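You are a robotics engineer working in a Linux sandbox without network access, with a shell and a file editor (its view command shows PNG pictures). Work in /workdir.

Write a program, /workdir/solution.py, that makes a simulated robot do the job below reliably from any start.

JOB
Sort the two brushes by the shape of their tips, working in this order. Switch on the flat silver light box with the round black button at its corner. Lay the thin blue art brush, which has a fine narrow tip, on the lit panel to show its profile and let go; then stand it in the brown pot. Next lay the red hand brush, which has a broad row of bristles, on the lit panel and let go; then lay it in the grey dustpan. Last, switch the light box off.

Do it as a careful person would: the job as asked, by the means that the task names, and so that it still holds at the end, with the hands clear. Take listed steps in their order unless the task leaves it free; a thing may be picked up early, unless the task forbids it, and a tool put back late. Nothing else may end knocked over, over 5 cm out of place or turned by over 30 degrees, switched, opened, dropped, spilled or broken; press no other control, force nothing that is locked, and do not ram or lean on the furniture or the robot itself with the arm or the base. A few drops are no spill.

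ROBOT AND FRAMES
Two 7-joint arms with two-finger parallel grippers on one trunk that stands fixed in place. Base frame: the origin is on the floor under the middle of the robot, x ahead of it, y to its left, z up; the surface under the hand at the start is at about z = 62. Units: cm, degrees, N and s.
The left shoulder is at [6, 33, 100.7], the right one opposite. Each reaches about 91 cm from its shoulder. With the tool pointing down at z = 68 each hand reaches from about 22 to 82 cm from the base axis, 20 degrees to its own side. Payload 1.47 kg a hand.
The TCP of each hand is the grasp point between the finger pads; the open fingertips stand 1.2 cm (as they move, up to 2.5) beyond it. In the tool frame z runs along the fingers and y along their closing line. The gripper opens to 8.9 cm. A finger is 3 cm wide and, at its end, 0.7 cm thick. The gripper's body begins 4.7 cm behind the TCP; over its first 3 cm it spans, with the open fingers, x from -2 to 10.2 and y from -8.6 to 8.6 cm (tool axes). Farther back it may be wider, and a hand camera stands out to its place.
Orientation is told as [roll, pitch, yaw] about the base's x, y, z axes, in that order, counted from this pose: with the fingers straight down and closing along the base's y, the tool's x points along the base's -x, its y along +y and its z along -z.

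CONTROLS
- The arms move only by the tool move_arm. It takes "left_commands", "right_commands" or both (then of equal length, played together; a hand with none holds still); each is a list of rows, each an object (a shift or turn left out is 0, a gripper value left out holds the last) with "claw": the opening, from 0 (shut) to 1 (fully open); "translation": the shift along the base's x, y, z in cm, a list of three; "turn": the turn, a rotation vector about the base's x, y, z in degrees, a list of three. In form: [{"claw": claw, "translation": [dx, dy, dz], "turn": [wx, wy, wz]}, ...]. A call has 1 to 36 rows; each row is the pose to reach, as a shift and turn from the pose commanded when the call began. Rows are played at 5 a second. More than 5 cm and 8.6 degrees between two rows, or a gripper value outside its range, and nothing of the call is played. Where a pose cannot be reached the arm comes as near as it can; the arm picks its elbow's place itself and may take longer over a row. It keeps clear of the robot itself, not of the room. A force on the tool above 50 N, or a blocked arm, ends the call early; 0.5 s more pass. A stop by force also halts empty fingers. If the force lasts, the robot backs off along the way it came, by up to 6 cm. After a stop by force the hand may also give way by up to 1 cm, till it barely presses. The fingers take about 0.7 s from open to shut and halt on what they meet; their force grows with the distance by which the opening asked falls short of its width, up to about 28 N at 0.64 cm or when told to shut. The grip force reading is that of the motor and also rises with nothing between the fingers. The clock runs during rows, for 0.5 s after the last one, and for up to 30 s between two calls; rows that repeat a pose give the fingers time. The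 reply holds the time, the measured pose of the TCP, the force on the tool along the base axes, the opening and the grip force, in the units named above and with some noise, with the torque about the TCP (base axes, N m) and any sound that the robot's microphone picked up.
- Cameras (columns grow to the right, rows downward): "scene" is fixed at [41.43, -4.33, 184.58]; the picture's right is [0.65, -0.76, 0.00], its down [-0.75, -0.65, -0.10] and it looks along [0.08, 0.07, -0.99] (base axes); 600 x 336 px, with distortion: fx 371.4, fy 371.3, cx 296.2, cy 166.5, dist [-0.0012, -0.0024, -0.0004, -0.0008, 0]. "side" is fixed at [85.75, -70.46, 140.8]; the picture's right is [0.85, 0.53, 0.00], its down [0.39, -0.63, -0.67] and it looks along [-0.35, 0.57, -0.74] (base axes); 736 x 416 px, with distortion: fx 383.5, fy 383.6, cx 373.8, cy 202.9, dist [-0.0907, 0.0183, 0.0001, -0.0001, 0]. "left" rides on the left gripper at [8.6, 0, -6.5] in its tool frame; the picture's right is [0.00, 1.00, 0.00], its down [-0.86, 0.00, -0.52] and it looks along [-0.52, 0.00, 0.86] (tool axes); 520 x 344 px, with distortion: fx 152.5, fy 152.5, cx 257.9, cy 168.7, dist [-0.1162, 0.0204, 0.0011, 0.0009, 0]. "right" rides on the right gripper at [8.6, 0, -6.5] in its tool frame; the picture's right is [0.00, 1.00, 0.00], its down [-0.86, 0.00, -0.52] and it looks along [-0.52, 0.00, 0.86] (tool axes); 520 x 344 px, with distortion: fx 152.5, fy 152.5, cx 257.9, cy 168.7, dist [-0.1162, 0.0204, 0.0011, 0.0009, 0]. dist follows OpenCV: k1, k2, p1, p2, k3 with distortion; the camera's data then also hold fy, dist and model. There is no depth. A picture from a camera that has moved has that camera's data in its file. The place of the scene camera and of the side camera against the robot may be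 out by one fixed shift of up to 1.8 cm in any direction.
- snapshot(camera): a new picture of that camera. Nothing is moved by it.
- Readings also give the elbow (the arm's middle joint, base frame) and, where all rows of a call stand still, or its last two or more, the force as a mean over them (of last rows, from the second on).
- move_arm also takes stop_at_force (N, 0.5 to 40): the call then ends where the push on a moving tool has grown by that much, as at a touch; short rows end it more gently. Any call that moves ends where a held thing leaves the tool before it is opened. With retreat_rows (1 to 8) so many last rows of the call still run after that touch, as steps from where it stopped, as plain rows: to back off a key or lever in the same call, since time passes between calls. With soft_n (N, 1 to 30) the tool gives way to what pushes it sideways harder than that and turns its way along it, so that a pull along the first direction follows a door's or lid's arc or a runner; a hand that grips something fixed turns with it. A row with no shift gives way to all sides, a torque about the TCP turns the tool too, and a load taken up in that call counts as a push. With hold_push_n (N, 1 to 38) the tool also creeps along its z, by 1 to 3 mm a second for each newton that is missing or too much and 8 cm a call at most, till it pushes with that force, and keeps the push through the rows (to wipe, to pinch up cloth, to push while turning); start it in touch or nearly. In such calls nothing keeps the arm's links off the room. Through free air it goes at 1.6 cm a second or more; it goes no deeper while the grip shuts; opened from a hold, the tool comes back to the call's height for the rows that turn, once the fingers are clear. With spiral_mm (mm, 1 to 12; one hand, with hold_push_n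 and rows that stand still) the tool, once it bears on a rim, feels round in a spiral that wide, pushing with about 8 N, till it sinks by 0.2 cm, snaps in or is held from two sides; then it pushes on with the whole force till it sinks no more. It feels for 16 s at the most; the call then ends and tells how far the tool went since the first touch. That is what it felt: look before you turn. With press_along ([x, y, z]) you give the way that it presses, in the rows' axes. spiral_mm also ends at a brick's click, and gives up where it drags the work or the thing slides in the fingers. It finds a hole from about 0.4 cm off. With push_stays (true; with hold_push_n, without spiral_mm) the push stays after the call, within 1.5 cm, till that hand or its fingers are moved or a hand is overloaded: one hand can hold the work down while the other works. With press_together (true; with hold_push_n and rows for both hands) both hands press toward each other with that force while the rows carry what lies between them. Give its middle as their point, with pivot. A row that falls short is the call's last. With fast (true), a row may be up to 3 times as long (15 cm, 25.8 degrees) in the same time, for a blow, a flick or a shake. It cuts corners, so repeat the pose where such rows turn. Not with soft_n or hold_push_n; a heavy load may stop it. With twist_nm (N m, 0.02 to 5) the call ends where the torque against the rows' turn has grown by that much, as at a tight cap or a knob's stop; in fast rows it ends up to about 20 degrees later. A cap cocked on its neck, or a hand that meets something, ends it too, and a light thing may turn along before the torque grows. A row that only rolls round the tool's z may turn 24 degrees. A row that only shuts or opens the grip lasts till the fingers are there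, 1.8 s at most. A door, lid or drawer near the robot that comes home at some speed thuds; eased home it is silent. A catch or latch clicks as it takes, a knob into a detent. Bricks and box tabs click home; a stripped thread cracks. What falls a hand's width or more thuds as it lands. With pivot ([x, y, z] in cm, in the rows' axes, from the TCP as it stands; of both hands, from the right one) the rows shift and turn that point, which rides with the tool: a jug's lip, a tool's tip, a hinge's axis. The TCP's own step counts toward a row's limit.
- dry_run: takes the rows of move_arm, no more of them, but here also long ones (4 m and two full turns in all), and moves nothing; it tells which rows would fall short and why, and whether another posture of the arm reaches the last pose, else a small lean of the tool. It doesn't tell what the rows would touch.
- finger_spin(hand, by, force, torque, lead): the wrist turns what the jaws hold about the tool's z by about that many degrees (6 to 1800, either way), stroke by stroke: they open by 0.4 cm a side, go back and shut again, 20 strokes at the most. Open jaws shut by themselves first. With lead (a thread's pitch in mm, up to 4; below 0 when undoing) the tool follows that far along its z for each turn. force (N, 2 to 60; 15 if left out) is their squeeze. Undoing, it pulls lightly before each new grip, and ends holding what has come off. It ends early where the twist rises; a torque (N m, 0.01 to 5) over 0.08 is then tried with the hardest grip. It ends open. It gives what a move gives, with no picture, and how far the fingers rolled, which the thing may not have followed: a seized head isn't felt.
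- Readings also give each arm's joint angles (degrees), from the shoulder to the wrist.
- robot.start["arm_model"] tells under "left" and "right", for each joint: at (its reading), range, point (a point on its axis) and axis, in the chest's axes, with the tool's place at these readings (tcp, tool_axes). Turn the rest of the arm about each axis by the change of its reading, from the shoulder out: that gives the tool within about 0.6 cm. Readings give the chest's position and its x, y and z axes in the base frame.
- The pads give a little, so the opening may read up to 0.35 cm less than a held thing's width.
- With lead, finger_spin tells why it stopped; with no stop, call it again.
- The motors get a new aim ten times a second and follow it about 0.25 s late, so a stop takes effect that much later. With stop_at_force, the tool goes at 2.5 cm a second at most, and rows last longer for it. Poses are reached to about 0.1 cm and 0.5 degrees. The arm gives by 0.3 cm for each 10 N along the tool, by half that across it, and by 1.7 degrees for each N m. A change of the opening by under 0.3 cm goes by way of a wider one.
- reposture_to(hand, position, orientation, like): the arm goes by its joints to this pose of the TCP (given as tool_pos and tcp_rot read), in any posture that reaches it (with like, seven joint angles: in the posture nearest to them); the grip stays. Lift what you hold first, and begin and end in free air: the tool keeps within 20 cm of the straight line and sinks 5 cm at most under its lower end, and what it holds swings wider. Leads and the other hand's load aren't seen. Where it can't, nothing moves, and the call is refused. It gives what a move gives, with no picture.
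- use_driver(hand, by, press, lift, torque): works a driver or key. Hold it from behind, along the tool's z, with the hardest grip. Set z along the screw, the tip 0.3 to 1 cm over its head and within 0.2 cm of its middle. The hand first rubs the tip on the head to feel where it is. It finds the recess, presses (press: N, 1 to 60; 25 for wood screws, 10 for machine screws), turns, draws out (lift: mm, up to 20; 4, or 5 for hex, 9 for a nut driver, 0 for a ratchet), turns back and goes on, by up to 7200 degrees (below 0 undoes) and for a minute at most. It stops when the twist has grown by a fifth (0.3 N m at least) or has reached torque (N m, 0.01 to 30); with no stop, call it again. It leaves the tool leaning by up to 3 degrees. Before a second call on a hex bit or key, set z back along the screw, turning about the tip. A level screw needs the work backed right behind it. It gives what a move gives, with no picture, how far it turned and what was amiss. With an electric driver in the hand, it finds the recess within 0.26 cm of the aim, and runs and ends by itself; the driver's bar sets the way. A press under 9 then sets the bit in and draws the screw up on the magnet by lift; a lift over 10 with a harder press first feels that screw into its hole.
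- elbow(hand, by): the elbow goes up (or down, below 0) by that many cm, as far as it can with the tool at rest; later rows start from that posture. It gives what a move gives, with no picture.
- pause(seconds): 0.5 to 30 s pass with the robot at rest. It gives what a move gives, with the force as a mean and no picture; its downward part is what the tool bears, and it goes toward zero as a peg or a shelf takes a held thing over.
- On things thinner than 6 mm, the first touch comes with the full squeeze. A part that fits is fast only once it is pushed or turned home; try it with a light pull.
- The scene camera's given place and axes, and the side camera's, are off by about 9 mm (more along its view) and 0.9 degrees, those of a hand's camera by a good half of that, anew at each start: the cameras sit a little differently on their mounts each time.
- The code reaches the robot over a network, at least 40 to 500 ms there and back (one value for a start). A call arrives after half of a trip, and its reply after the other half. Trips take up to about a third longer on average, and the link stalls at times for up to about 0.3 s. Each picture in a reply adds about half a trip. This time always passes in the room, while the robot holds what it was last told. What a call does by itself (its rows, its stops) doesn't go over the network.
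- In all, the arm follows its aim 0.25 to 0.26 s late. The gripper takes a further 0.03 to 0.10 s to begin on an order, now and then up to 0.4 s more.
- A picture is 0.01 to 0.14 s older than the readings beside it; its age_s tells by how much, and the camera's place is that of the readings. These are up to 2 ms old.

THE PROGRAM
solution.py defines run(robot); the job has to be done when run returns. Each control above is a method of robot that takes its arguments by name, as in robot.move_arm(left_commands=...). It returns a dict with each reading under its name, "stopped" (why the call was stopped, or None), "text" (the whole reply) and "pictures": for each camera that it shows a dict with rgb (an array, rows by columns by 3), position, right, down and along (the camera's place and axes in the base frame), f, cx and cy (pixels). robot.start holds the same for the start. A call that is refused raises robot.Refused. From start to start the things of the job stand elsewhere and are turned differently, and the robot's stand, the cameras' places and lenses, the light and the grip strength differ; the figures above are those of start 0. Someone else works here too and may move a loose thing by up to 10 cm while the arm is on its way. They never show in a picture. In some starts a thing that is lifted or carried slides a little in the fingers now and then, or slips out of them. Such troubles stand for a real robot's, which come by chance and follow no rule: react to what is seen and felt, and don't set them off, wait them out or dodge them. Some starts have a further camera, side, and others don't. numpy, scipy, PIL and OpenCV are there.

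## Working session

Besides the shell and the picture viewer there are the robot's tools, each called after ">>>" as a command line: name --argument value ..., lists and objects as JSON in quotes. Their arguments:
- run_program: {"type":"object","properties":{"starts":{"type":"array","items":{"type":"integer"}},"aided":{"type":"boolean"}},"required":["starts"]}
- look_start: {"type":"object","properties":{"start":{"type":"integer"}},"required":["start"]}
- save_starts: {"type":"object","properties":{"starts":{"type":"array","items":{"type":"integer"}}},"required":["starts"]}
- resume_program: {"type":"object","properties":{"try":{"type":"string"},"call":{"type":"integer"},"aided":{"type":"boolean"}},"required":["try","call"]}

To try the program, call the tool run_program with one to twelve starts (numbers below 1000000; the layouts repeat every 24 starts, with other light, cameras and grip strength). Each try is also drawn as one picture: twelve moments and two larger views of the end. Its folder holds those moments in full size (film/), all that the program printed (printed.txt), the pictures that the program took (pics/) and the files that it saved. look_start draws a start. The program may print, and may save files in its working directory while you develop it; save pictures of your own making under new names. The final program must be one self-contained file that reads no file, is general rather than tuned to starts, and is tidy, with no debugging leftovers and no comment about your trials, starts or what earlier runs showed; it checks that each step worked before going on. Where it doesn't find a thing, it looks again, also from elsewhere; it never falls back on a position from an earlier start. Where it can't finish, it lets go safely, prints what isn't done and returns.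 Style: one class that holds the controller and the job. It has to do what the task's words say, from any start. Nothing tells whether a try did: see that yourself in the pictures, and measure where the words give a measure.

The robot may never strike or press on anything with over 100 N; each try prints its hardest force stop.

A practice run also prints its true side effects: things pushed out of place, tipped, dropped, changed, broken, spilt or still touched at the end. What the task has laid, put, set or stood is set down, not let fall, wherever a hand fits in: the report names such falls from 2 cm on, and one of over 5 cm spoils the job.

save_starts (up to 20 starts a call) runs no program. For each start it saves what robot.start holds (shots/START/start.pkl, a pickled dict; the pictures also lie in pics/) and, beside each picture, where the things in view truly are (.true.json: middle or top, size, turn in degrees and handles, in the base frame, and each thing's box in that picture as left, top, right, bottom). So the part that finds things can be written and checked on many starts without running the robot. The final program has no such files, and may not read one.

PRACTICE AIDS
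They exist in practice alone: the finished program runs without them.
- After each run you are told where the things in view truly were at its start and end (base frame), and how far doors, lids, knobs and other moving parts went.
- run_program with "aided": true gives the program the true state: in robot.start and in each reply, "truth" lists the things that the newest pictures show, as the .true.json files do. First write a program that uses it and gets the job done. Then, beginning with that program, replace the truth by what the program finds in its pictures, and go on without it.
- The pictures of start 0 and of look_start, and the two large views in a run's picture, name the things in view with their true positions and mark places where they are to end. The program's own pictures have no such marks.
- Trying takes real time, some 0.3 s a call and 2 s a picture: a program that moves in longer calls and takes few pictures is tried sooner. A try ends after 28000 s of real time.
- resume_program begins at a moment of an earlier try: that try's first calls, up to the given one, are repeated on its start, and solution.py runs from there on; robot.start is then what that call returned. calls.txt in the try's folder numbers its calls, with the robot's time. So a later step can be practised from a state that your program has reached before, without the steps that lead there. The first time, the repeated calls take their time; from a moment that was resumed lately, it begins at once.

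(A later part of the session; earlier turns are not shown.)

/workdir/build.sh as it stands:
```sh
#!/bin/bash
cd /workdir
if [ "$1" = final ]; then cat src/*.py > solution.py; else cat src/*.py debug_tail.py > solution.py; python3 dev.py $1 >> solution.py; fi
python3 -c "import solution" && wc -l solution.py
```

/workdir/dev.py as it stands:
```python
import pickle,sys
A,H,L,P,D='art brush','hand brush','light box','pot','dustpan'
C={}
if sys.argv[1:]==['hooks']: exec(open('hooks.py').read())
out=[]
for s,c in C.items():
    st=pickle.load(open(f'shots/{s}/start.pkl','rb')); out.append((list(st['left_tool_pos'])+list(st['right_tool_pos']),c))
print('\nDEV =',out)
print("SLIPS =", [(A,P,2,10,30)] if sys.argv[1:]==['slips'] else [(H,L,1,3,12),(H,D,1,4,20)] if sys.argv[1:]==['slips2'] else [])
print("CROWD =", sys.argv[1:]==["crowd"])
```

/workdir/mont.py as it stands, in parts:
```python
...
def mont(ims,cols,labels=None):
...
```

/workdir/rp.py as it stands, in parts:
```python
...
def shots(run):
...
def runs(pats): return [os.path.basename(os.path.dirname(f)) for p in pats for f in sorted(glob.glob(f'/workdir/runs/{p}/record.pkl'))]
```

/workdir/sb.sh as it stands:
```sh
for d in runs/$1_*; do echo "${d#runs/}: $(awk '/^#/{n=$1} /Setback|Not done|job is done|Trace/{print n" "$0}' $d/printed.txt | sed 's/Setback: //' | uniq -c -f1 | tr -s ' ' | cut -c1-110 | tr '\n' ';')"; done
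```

>>> run_program --starts '[56,32,1,2,3,6,7,10,12,13,14,16]' --aided true

```text
start 56: the program ran to its end; ended at 364 s after 134 calls; force stops 0; side effects: none; picture: runs/050_start56/film.png
truly, at the start (base frame, cm): art brush middle [48.5, 20.3, 62.5], turned -52.0 degrees; light box top top [77.9, 10.0, 64.2], turned -90.0 degrees; brush water pot middle [59.4, 37.4, 66.2], turned -174.0 degrees; hand brush middle [48.1, -6.8, 65.9], turned -92.0 degrees; dustpan middle [71.5, -26.9, 65.2], turned -174.0 degrees
truly, at the end (base frame, cm): light box power button middle [63.0, -6.5, 64.2], slid to -0.0 (shut 0.0, open 0.2); art brush middle [61.7, 40.3, 71.9], turned 54.0 degrees; light box top top [77.9, 10.0, 64.2], turned -90.0 degrees; brush water pot middle [59.4, 37.4, 66.2], turned -174.0 degrees; hand brush middle [63.2, -25.3, 64.1], turned -40.0 degrees; dustpan middle [71.4, -27.0, 65.2], turned -174.0 degrees; fixative sprayer trigger middle [19.5, -65.7, 98.0], turned to -0.0 degrees (shut 0.0, open 20.0); fixative sprayer middle [21.0, -63.0, 91.2], turned 60.0 degrees; cotton rag middle [43.5, -66.4, 80.3], its own corners [[31.5, -55.3, 80.3], [32.0, -76.9, 80.4], [53.9, -76.6, 80.3], [53.5, -55.1, 80.5]], 100% lying open
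truly, parts that move: top plan chest drawer slides from 0 (shut) to 613 (open) mm: 0 at the start, 0 to 0 on the way, 0 at the end; second plan chest drawer slides from 0 (shut) to 613 (open) mm: 0 at the start, 0 to 0 on the way, 0 at the end; light box power button slides from 0 (shut) to 2 (open) mm: -0 at the start, -0 to 1.3 on the way, -0 at the end; third plan chest drawer slides from 0 (shut) to 613 (open) mm: 0 at the start, 0 to 0 on the way, 0 at the end; fixative sprayer trigger turns from 0 (shut) to 20 (open) degrees: -0 at the start, -0 to -0 on the way, -0 at the end; desk lamp switch slides from 0 (shut) to 2 (open) mm: -0 at the start, -0 to -0 on the way, -0 at the end

start 32: the program ran to its end; ended at 417 s after 153 calls; force stops 0; side effects: none; picture: runs/050_start32/film.png
truly, at the start (base frame, cm): light box power button middle [63.0, -6.5, 64.2], slid to -0.0 (shut 0.0, open 0.2); art brush middle [48.5, 20.3, 62.5], turned -52.0 degrees; light box top top [77.9, 10.0, 64.2], turned -90.0 degrees; brush water pot middle [59.4, 37.4, 66.2], turned -174.0 degrees; hand brush middle [48.1, -6.8, 65.9], turned -92.0 degrees; dustpan middle [71.5, -26.9, 65.2], turned -174.0 degrees; light box middle [77.0, 10.0, 63.1], turned -90.0 degrees
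truly, at the end (base frame, cm): light box power button middle [63.0, -6.5, 64.2], slid to -0.0 (shut 0.0, open 0.2); art brush middle [62.6, 39.4, 71.8], turned 33.0 degrees; light box top top [77.9, 10.0, 64.2], turned -90.0 degrees; brush water pot middle [59.4, 37.4, 66.2], turned -174.0 degrees; hand brush middle [63.1, -26.5, 65.6], turned -43.0 degrees; dustpan middle [71.5, -27.3, 65.2], turned -174.0 degrees; fixative sprayer middle [21.0, -63.0, 91.2], turned 60.0 degrees; cotton rag middle [43.5, -66.4, 80.3], its own corners [[31.5, -55.3, 80.3], [32.0, -76.9, 80.4], [53.9, -76.6, 80.3], [53.5, -55.1, 80.5]], 100% lying open
truly, parts that move: light box power button slides from 0 (shut) to 2 (open) mm: -0 at the start, -0 to 1.3 on the way, -0 at the end; top plan chest drawer slides from 0 (shut) to 613 (open) mm: 0 at the start, 0 to 0 on the way, 0 at the end; second plan chest drawer slides from 0 (shut) to 613 (open) mm: 0 at the start, 0 to 0 on the way, 0 at the end; third plan chest drawer slides from 0 (shut) to 613 (open) mm: 0 at the start, 0 to 0 on the way, 0 at the end; desk lamp switch slides from 0 (shut) to 2 (open) mm: -0 at the start, -0 to -0 on the way, -0 at the end

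start 1: the program ran to its end; ended at 362 s after 130 calls; force stops 0; side effects: none; picture: runs/050_start1/film.png
truly, at the start (base frame, cm): light box power button middle [58.0, -6.5, 64.2], slid to -0.0 (shut 0.0, open 0.2); art brush middle [37.9, 30.8, 62.5], turned 91.0 degrees; light box top top [72.9, 10.0, 64.2], turned -90.0 degrees; brush water pot middle [52.1, 48.0, 66.2], turned -77.0 degrees; hand brush middle [46.0, 3.1, 65.9], turned -90.0 degrees; dustpan middle [66.6, -28.0, 65.2], turned 11.0 degrees; paper blending stump middle [66.0, 43.0, 62.7], turned -90.0 degrees; light box middle [72.0, 10.0, 63.1], turned -90.0 degrees
truly, at the end (base frame, cm): light box power button middle [58.0, -6.5, 64.2], slid to -0.0 (shut 0.0, open 0.2); art brush middle [52.8, 51.7, 71.8], turned 77.0 degrees; light box top top [72.9, 10.0, 64.2], turned -90.0 degrees; brush water pot middle [52.1, 48.0, 66.2], turned -77.0 degrees; hand brush middle [75.5, -28.7, 65.6], turned 140.0 degrees; dustpan middle [66.6, -28.0, 65.2], turned 11.0 degrees; cotton rag middle [38.5, -66.4, 80.3], its own corners [[26.5, -55.3, 80.3], [27.0, -76.9, 80.4], [48.9, -76.6, 80.3], [48.5, -55.1, 80.5]], 100% lying open
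truly, parts that move: light box power button slides from 0 (shut) to 2 (open) mm: -0 at the start, -0 to 1.4 on the way, -0 at the end; top plan chest drawer slides from 0 (shut) to 613 (open) mm: 0 at the start, 0 to 0 on the way, 0 at the end; second plan chest drawer slides from 0 (shut) to 613 (open) mm: 0 at the start, 0 to 0 on the way, 0 at the end; third plan chest drawer slides from 0 (shut) to 613 (open) mm: 0 at the start, 0 to 0 on the way, 0 at the end; desk lamp switch slides from 0 (shut) to 2 (open) mm: -0 at the start, -0 to -0 on the way, -0 at the end; fourth plan chest drawer slides from 0 (shut) to 613 (open) mm: 0 at the start, 0 to 0 on the way, 0 at the end

start 2: the program ran to its end; ended at 284 s after 111 calls; force stops 0; side effects: none; picture: runs/050_start2/film.png
truly, at the start (base frame, cm): light box power button middle [63.0, -16.5, 64.2], slid to -0.0 (shut 0.0, open 0.2); art brush middle [51.3, 19.8, 62.5], turned 71.0 degrees; light box top top [77.9, 0.0, 64.2], turned -90.0 degrees; brush water pot middle [57.9, 43.4, 66.2], turned 119.0 degrees; hand brush middle [51.0, -6.9, 65.9], turned -90.0 degrees; dustpan middle [60.9, -41.8, 65.2], turned -7.0 degrees; paper blending stump middle [71.0, 33.0, 62.7], turned -90.0 degrees; desk lamp middle [85.5, 30.0, 84.8], turned -65.0 degrees; light box middle [77.0, 0.0, 63.1], turned -90.0 degrees
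truly, at the end (base frame, cm): light box power button middle [63.0, -16.5, 64.2], slid to -0.0 (shut 0.0, open 0.2); art brush middle [58.7, 47.0, 71.9], turned 72.0 degrees; light box top top [77.9, 0.0, 64.2], turned -90.0 degrees; brush water pot middle [57.9, 43.4, 66.2], turned 119.0 degrees; hand brush middle [69.4, -39.0, 64.2], turned -128.0 degrees; dustpan middle [61.0, -41.8, 65.2], turned -7.0 degrees
truly, parts that move: light box power button slides from 0 (shut) to 2 (open) mm: -0 at the start, -0 to 1.3 on the way, -0 at the end; top plan chest drawer slides from 0 (shut) to 613 (open) mm: 0 at the start, 0 to 0 on the way, 0 at the end; second plan chest drawer slides from 0 (shut) to 613 (open) mm: 0 at the start, 0 to 0 on the way, 0 at the end; third plan chest drawer slides from 0 (shut) to 613 (open) mm: 0 at the start, 0 to 0 on the way, 0 at the end; desk lamp switch slides from 0 (shut) to 2 (open) mm: -0 at the start, -0 to -0 on the way, -0 at the end

start 3: the program ran to its end; ended at 366 s after 139 calls; force stops 0; side effects: none; picture: runs/050_start3/film.png
truly, at the start (base frame, cm): light box power button middle [58.0, -6.5, 64.2], slid to -0.0 (shut 0.0, open 0.2); art brush middle [40.5, 13.6, 62.5], turned -95.0 degrees; light box top top [72.9, 10.0, 64.2], turned -90.0 degrees; brush water pot middle [53.4, 47.0, 66.2], turned 163.0 degrees; hand brush middle [46.0, 3.1, 65.9], turned -90.0 degrees; dustpan middle [62.4, -27.8, 65.2], turned 0.0 degrees
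truly, at the end (base frame, cm): light box power button middle [58.0, -6.5, 64.2], slid to -0.0 (shut 0.0, open 0.2); art brush middle [55.3, 50.2, 71.8], turned 60.0 degrees; light box top top [72.9, 10.0, 64.2], turned -90.0 degrees; brush water pot middle [53.4, 47.0, 66.2], turned 163.0 degrees; hand brush middle [69.2, -26.7, 65.6], turned -131.0 degrees; dustpan middle [62.4, -27.8, 65.2], turned 0.0 degrees; cotton rag middle [38.5, -66.4, 80.3], its own corners [[26.5, -55.3, 80.3], [27.0, -76.9, 80.4], [48.9, -76.6, 80.3], [48.5, -55.1, 80.5]], 100% lying open
truly, parts that move: light box power button slides from 0 (shut) to 2 (open) mm: -0 at the start, -0 to 1.4 on the way, -0 at the end; top plan chest drawer slides from 0 (shut) to 613 (open) mm: 0 at the start, 0 to 0 on the way, 0 at the end; second plan chest drawer slides from 0 (shut) to 613 (open) mm: 0 at the start, 0 to 0 on the way, 0 at the end; third plan chest drawer slides from 0 (shut) to 613 (open) mm: 0 at the start, 0 to 0 on the way, 0 at the end; fourth plan chest drawer slides from 0 (shut) to 613 (open) mm: 0 at the start, 0 to 0 on the way, 0 at the end; desk lamp switch slides from 0 (shut) to 2 (open) mm: -0 at the start, -0 to -0 on the way, -0 at the end

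start 6: the program ran to its end; ended at 289 s after 112 calls; force stops 0; side effects: none; picture: runs/050_start6/film.png
truly, at the start (base frame, cm): light box power button middle [63.0, -16.5, 64.2], slid to -0.0 (shut 0.0, open 0.2); art brush middle [50.8, 26.9, 62.5], turned -1.0 degrees; light box top top [77.9, 0.0, 64.2], turned -90.0 degrees; brush water pot middle [56.5, 40.5, 66.2], turned -5.0 degrees; hand brush middle [54.3, 4.4, 65.9], turned -99.0 degrees; dustpan middle [60.6, -40.3, 65.2], turned 12.0 degrees; light box middle [77.0, 0.0, 63.1], turned -90.0 degrees
truly, at the end (base frame, cm): light box power button middle [63.0, -16.5, 64.2], slid to -0.0 (shut 0.0, open 0.2); art brush middle [57.9, 44.0, 71.8], turned 70.0 degrees; light box top top [77.9, 0.0, 64.2], turned -90.0 degrees; brush water pot middle [56.5, 40.5, 66.2], turned -5.0 degrees; hand brush middle [67.7, -34.8, 64.2], turned -108.0 degrees; dustpan middle [60.2, -40.3, 65.2], turned 11.0 degrees
truly, parts that move: light box power button slides from 0 (shut) to 2 (open) mm: -0 at the start, -0 to 1.4 on the way, -0 at the end; top plan chest drawer slides from 0 (shut) to 613 (open) mm: 0 at the start, 0 to 0 on the way, 0 at the end; second plan chest drawer slides from 0 (shut) to 613 (open) mm: 0 at the start, 0 to 0 on the way, 0 at the end; third plan chest drawer slides from 0 (shut) to 613 (open) mm: 0 at the start, 0 to 0 on the way, 0 at the end; desk lamp switch slides from 0 (shut) to 2 (open) mm: -0 at the start, -0 to -0 on the way, -0 at the end

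start 7: the program ran to its end; ended at 283 s after 110 calls; force stops 0; side effects: none; picture: runs/050_start7/film.png
truly, at the start (base frame, cm): light box power button middle [58.0, -11.5, 64.2], slid to -0.0 (shut 0.0, open 0.2); art brush middle [44.1, 23.6, 62.5], turned 47.0 degrees; light box top top [72.9, 5.0, 64.2], turned -90.0 degrees; brush water pot middle [41.9, 38.5, 66.2], turned -84.0 degrees; hand brush middle [46.0, -1.9, 65.9], turned -90.0 degrees; dustpan middle [73.1, -35.6, 65.2], turned -2.0 degrees
truly, at the end (base frame, cm): light box power button middle [58.0, -11.5, 64.2], slid to -0.0 (shut 0.0, open 0.2); art brush middle [41.0, 42.1, 71.9], turned 102.0 degrees; light box top top [72.9, 5.0, 64.2], turned -90.0 degrees; brush water pot middle [41.9, 38.5, 66.2], turned -84.0 degrees; hand brush middle [77.9, -31.9, 66.3], turned -113.0 degrees; dustpan middle [73.1, -35.6, 65.2], turned -2.0 degrees
truly, parts that move: light box power button slides from 0 (shut) to 2 (open) mm: -0 at the start, -0 to 1.2 on the way, -0 at the end; top plan chest drawer slides from 0 (shut) to 613 (open) mm: 0 at the start, 0 to 0 on the way, 0 at the end; second plan chest drawer slides from 0 (shut) to 613 (open) mm: 0 at the start, 0 to 0 on the way, 0 at the end; third plan chest drawer slides from 0 (shut) to 613 (open) mm: 0 at the start, 0 to 0 on the way, 0 at the end; desk lamp switch slides from 0 (shut) to 2 (open) mm: -0 at the start, -0 to -0 on the way, -0 at the end; fourth plan chest drawer slides from 0 (shut) to 613 (open) mm: 0 at the start, 0 to 0 on the way, 0 at the end

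start 10: the program ran to its end; ended at 299 s after 117 calls; force stops 0; side effects: none; picture: runs/050_start10/film.png
truly, at the start (base frame, cm): art brush middle [40.6, 29.9, 62.5], turned -87.0 degrees; light box top top [72.9, 10.0, 64.2], turned -90.0 degrees; brush water pot middle [41.9, 52.7, 66.2], turned 157.0 degrees; hand brush middle [46.0, 3.1, 65.9], turned -90.0 degrees; dustpan middle [64.2, -27.0, 65.2], turned 0.0 degrees; paper blending stump middle [66.0, 43.0, 62.7], turned -90.0 degrees
truly, at the end (base frame, cm): light box power button middle [58.0, -6.5, 64.2], slid to -0.0 (shut 0.0, open 0.2); art brush middle [42.5, 56.4, 71.8], turned 84.0 degrees; light box top top [72.9, 10.0, 64.2], turned -90.0 degrees; brush water pot middle [41.9, 52.7, 66.2], turned 157.0 degrees; hand brush middle [69.2, -22.5, 66.3], turned -110.0 degrees; dustpan middle [64.2, -27.0, 65.2], turned 0.0 degrees
truly, parts that move: top plan chest drawer slides from 0 (shut) to 613 (open) mm: 0 at the start, 0 to 0 on the way, 0 at the end; second plan chest drawer slides from 0 (shut) to 613 (open) mm: 0 at the start, 0 to 0 on the way, 0 at the end; light box power button slides from 0 (shut) to 2 (open) mm: -0 at the start, -0 to 1.3 on the way, -0 at the end; third plan chest drawer slides from 0 (shut) to 613 (open) mm: 0 at the start, 0 to 0 on the way, 0 at the end; fourth plan chest drawer slides from 0 (shut) to 613 (open) mm: 0 at the start, 0 to 0 on the way, 0 at the end; desk lamp switch slides from 0 (shut) to 2 (open) mm: -0 at the start, -0 to -0 on the way, -0 at the end

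start 12: the program ran to its end; ended at 356 s after 142 calls; force stops 0; side effects: none; picture: runs/050_start12/film.png
truly, at the start (base frame, cm): light box power button middle [58.0, -16.5, 64.2], slid to -0.0 (shut 0.0, open 0.2); art brush middle [41.5, 6.3, 62.5], turned -93.0 degrees; light box top top [72.9, 0.0, 64.2], turned -90.0 degrees; brush water pot middle [48.2, 19.1, 66.2], turned 80.0 degrees; hand brush middle [46.0, -6.9, 65.9], turned -90.0 degrees; dustpan middle [67.2, -40.9, 65.2], turned 0.0 degrees
truly, at the end (base frame, cm): light box power button middle [58.0, -16.5, 64.2], slid to -0.0 (shut 0.0, open 0.2); art brush middle [51.7, 20.3, 71.9], turned 14.0 degrees; light box top top [72.9, 0.0, 64.2], turned -90.0 degrees; brush water pot middle [48.2, 19.1, 66.2], turned 80.0 degrees; hand brush middle [75.4, -39.4, 65.6], turned -130.0 degrees; dustpan middle [67.2, -40.9, 65.2], turned 0.0 degrees
truly, parts that move: light box power button slides from 0 (shut) to 2 (open) mm: -0 at the start, -0 to 2 on the way, -0 at the end; top plan chest drawer slides from 0 (shut) to 613 (open) mm: 0 at the start, 0 to 0 on the way, 0 at the end; second plan chest drawer slides from 0 (shut) to 613 (open) mm: 0 at the start, 0 to 0 on the way, 0 at the end; third plan chest drawer slides from 0 (shut) to 613 (open) mm: 0 at the start, 0 to 0 on the way, 0 at the end; desk lamp switch slides from 0 (shut) to 2 (open) mm: -0 at the start, -0 to -0 on the way, -0 at the end; fourth plan chest drawer slides from 0 (shut) to 613 (open) mm: 0 at the start, 0 to 0 on the way, 0 at the end

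start 13: the program ran to its end; ended at 323 s after 124 calls; force stops 0; side effects: none; picture: runs/050_start13/film.png
truly, at the start (base frame, cm): light box power button middle [53.0, -11.5, 64.2], slid to -0.0 (shut 0.0, open 0.2); art brush middle [34.3, 25.5, 62.5], turned -89.0 degrees; light box top top [67.9, 5.0, 64.2], turned -90.0 degrees; brush water pot middle [47.0, 44.7, 66.2], turned 112.0 degrees; hand brush middle [45.5, -0.1, 65.9], turned -81.0 degrees; dustpan middle [53.7, -31.9, 65.2], turned 4.0 degrees; paper blending stump middle [61.0, 38.0, 62.7], turned -90.0 degrees; desk lamp middle [75.5, 35.0, 84.8], turned -65.0 degrees; light box middle [67.0, 5.0, 63.1], turned -90.0 degrees
truly, at the end (base frame, cm): light box power button middle [53.0, -11.5, 64.2], slid to -0.0 (shut 0.0, open 0.2); art brush middle [48.8, 48.0, 71.8], turned 62.0 degrees; light box top top [67.9, 5.0, 64.2], turned -90.0 degrees; brush water pot middle [47.0, 44.7, 66.2], turned 112.0 degrees; hand brush middle [61.5, -31.9, 65.6], turned 132.0 degrees; dustpan middle [53.5, -32.1, 65.2], turned 4.0 degrees
truly, parts that move: light box power button slides from 0 (shut) to 2 (open) mm: -0 at the start, -0 to 1.3 on the way, -0 at the end; top plan chest drawer slides from 0 (shut) to 613 (open) mm: 0 at the start, 0 to 0 on the way, 0 at the end; second plan chest drawer slides from 0 (shut) to 613 (open) mm: 0 at the start, 0 to 0 on the way, 0 at the end; desk lamp switch slides from 0 (shut) to 2 (open) mm: -0 at the start, -0 to -0 on the way, -0 at the end

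start 14: the program ran to its end; ended at 311 s after 117 calls; force stops 0; side effects: none; picture: runs/050_start14/film.png
truly, at the start (base frame, cm): light box power button middle [53.0, -16.5, 64.2], slid to -0.0 (shut 0.0, open 0.2); art brush middle [37.8, 21.8, 62.5], turned -135.0 degrees; light box top top [67.9, 0.0, 64.2], turned -90.0 degrees; brush water pot middle [42.2, 38.3, 66.2], turned -36.0 degrees; hand brush middle [36.2, -18.7, 65.9], turned 80.0 degrees; dustpan middle [65.1, -37.2, 65.2], turned -6.0 degrees; light box middle [67.0, 0.0, 63.1], turned -90.0 degrees; paper blending stump middle [61.0, 33.0, 62.7], turned -90.0 degrees; desk lamp middle [75.5, 30.0, 84.8], turned -65.0 degrees; top plan chest drawer middle [60.5, -3.0, 53.2], slid to 0.0 (shut 0.0, open 61.3)
truly, at the end (base frame, cm): light box power button middle [53.0, -16.5, 64.2], slid to -0.0 (shut 0.0, open 0.2); art brush middle [41.1, 41.8, 71.9], turned 105.0 degrees; light box top top [67.9, 0.0, 64.2], turned -90.0 degrees; brush water pot middle [42.2, 38.3, 66.2], turned -36.0 degrees; hand brush middle [73.6, -39.7, 65.6], turned 123.0 degrees; dustpan middle [65.1, -37.2, 65.2], turned -6.0 degrees
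truly, parts that move: light box power button slides from 0 (shut) to 2 (open) mm: -0 at the start, -0 to 1.4 on the way, -0 at the end; top plan chest drawer slides from 0 (shut) to 613 (open) mm: 0 at the start, 0 to 0 on the way, 0 at the end; second plan chest drawer slides from 0 (shut) to 613 (open) mm: 0 at the start, 0 to 0 on the way, 0 at the end; third plan chest drawer slides from 0 (shut) to 613 (open) mm: 0 at the start, 0 to 0 on the way, 0 at the end; desk lamp switch slides from 0 (shut) to 2 (open) mm: -0 at the start, -0 to -0 on the way, -0 at the end

start 16: the program ran to its end; ended at 285 s after 110 calls; force stops 0; side effects: none; picture: runs/050_start16/film.png
truly, at the start (base frame, cm): light box power button middle [53.0, -16.5, 64.2], slid to -0.0 (shut 0.0, open 0.2); art brush middle [35.8, 24.6, 62.5], turned -121.0 degrees; light box top top [67.9, 0.0, 64.2], turned -90.0 degrees; brush water pot middle [48.4, 38.0, 66.2], turned 19.0 degrees; hand brush middle [37.7, -4.0, 65.9], turned -99.0 degrees; dustpan middle [59.2, -37.0, 65.2], turned 0.0 degrees; paper blending stump middle [61.0, 33.0, 62.7], turned -90.0 degrees; desk lamp middle [75.5, 30.0, 84.8], turned -65.0 degrees; light box middle [67.0, 0.0, 63.1], turned -90.0 degrees; desk lamp switch middle [84.0, 28.8, 64.2], slid to -0.0 (shut 0.0, open 0.2)
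truly, at the end (base frame, cm): light box power button middle [53.0, -16.5, 64.2], slid to -0.0 (shut 0.0, open 0.2); art brush middle [49.6, 41.5, 71.8], turned 74.0 degrees; light box top top [67.9, 0.0, 64.2], turned -90.0 degrees; brush water pot middle [48.4, 38.0, 66.2], turned 19.0 degrees; hand brush middle [68.3, -33.1, 64.2], turned -121.0 degrees; dustpan middle [59.4, -37.1, 65.2], turned 0.0 degrees
truly, parts that move: light box power button slides from 0 (shut) to 2 (open) mm: -0 at the start, -0 to 1.4 on the way, -0 at the end; desk lamp switch slides from 0 (shut) to 2 (open) mm: -0 at the start, -0 to -0 on the way, -0 at the end; top plan chest drawer slides from 0 (shut) to 613 (open) mm: 0 at the start, 0 to 0 on the way, 0 at the end; second plan chest drawer slides from 0 (shut) to 613 (open) mm: 0 at the start, 0 to 0 on the way, 0 at the end
```

```bash
cd /workdir; bash sb.sh 050; cp -r src bak/src_2010; cat fz4.out; cat ck.py
```

```text
050_start1:  2 #60 the hand brush is not in the fingers; 1 #130 The job is done.;
050_start10:  2 #61 the hand brush is not in the fingers; 1 #117 The job is done.;
050_start12:  1 #58 the hand brush is not in the fingers; 1 #72 the light has gone out; 2 #105 the hand brush is not in the fingers; 1 #142 The job is done.;
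050_start13:  2 #67 the hand brush is not in the fingers; 1 #124 The job is done.;
050_start14:  2 #64 the hand brush is not in the fingers; 1 #117 The job is done.;
050_start16:  2 #59 the hand brush is not in the fingers; 1 #110 The job is done.;
050_start2:  2 #62 the hand brush is not in the fingers; 1 #111 The job is done.;
050_start3:  1 #76 the hand brush is not in the fingers; 1 #85 the hand brush is not between the fingers; 1 #116 the hand brush is not in the fingers; 1 #139 The job is done.;
050_start32:  1 #38 the art brush is not between the fingers; 1 #70 the hand brush is not in the fingers; 3 #77 no way to take the hand brush; 1 #102 the hand brush is not between the fingers; 1 #132 the hand brush is not in the fingers; 1 #153 The job is done.;
050_start56:  1 #25 the art brush is not between the fingers; 3 #72 the hand brush is not in the fingers; 1 #134 The job is done.;
050_start6:  2 #61 the hand brush is not in the fingers; 1 #112 The job is done.;
050_start7:  2 #60 the hand brush is not in the fingers; 1 #110 The job is done.;
# pictures after each letting go, and the last one (any build): python3 ck.py 'runs pattern'...
import sys,glob,os,cv2,json,numpy as np; from mont import mont
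rows=[]
for d in [d for p in sys.argv[1:] for d in sorted(glob.glob('runs/'+p))]:
    C=[l.split() for l in open(d+'/calls.txt')]; t=np.array([float(c[1]) for c in C]); k=[c[3] for c in C]; dt=np.diff(t,prepend=0)
    fs=[f for f in sorted(glob.glob(d+'/pics/*.png')) if not os.path.basename(f).startswith('000_')]
    sn=[i for i,x in enumerate(k) if x=='snapshot']; out=[]
    for i,f in zip(sn,fs):
        if i>20 and k[i-1]==k[i-2]=='move_arm' and 1.2<dt[i-2]<2.45 and dt[i-1]<3.3 and (k[i-3]=='snapshot' and k[i-4]=='move_arm' and json.load(open(f))['position'][2]>0 if 0 else True) and dt[i-2]<dt[i-1]+0.3 and (dt[i-3]>2.6 or k[i-3]=='snapshot'): out.append((i,f))
    out=[o for o in out if o[1]!=fs[-1]]+[(sn[-1],fs[-1])]
    rows.append([(f"{d.split('start')[1]} #{i+1}",cv2.resize(cv2.imread(f)[10:290,80:440],(270,210),interpolation=cv2.INTER_AREA)) for i,f in out])
n=max(map(len,rows)); ims=[];labs=[]
for r in rows:
    r=r+[('',np.zeros((210,270,3),np.uint8))]*(n-len(r)); labs+=[x[0] for x in r]; ims+=[x[1] for x in r]
cv2.imwrite('v/a.jpg',mont(ims,n,labs),[1,88]); print([len(r) for r in rows])
```

```bash
cd /workdir; cat > t45.py <<'EOF'
import sys; from rp import *; from mont import mont
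ims=[];labs=[]
for run in runs(sys.argv[1:]):
    E=[e for e in shots(run) if 'close_look' in e['why'] or 'glance' in e['why']]
    E=[e for e in E if e['state']['held'] is None and 'hand brush' in e['state']['handled'] and 'close_look' in e['why']]
    e=E[-1]; ims.append(cv2.resize(cv2.imread(e['file'])[0:290,70:450],(380,290))); labs.append(f"{run[4:]} #{e['call']}")
cv2.imwrite('v/a.jpg',mont(ims,4,labs),[1,88])
EOF
python3 t45.py '050_*'
```

```text
(no output)
```

View /workdir/v/a.jpg

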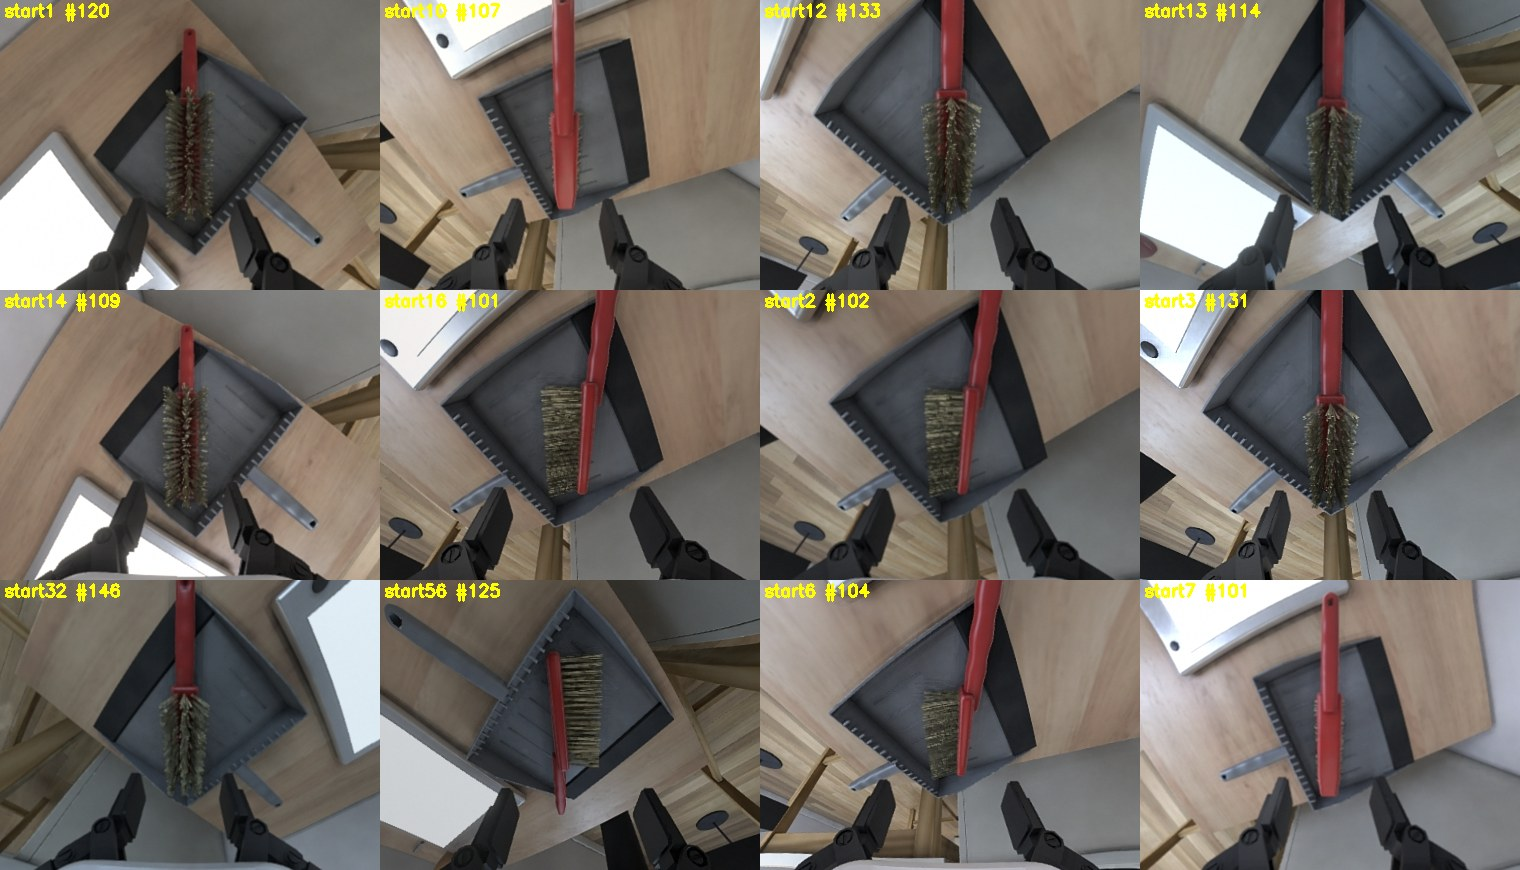

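```bash
cd /workdir; ./build.sh final; cp solution.py bak/final_2010.py; awk 'length>120' solution.py; python3 -m pyflakes solution.py 2>&1 | head; md5sum solution.py
```

```text
1472 solution.py
python3.13: No module named pyflakes
9515f3a0b961a44b4028e52fcf8c03b8  solution.py
```

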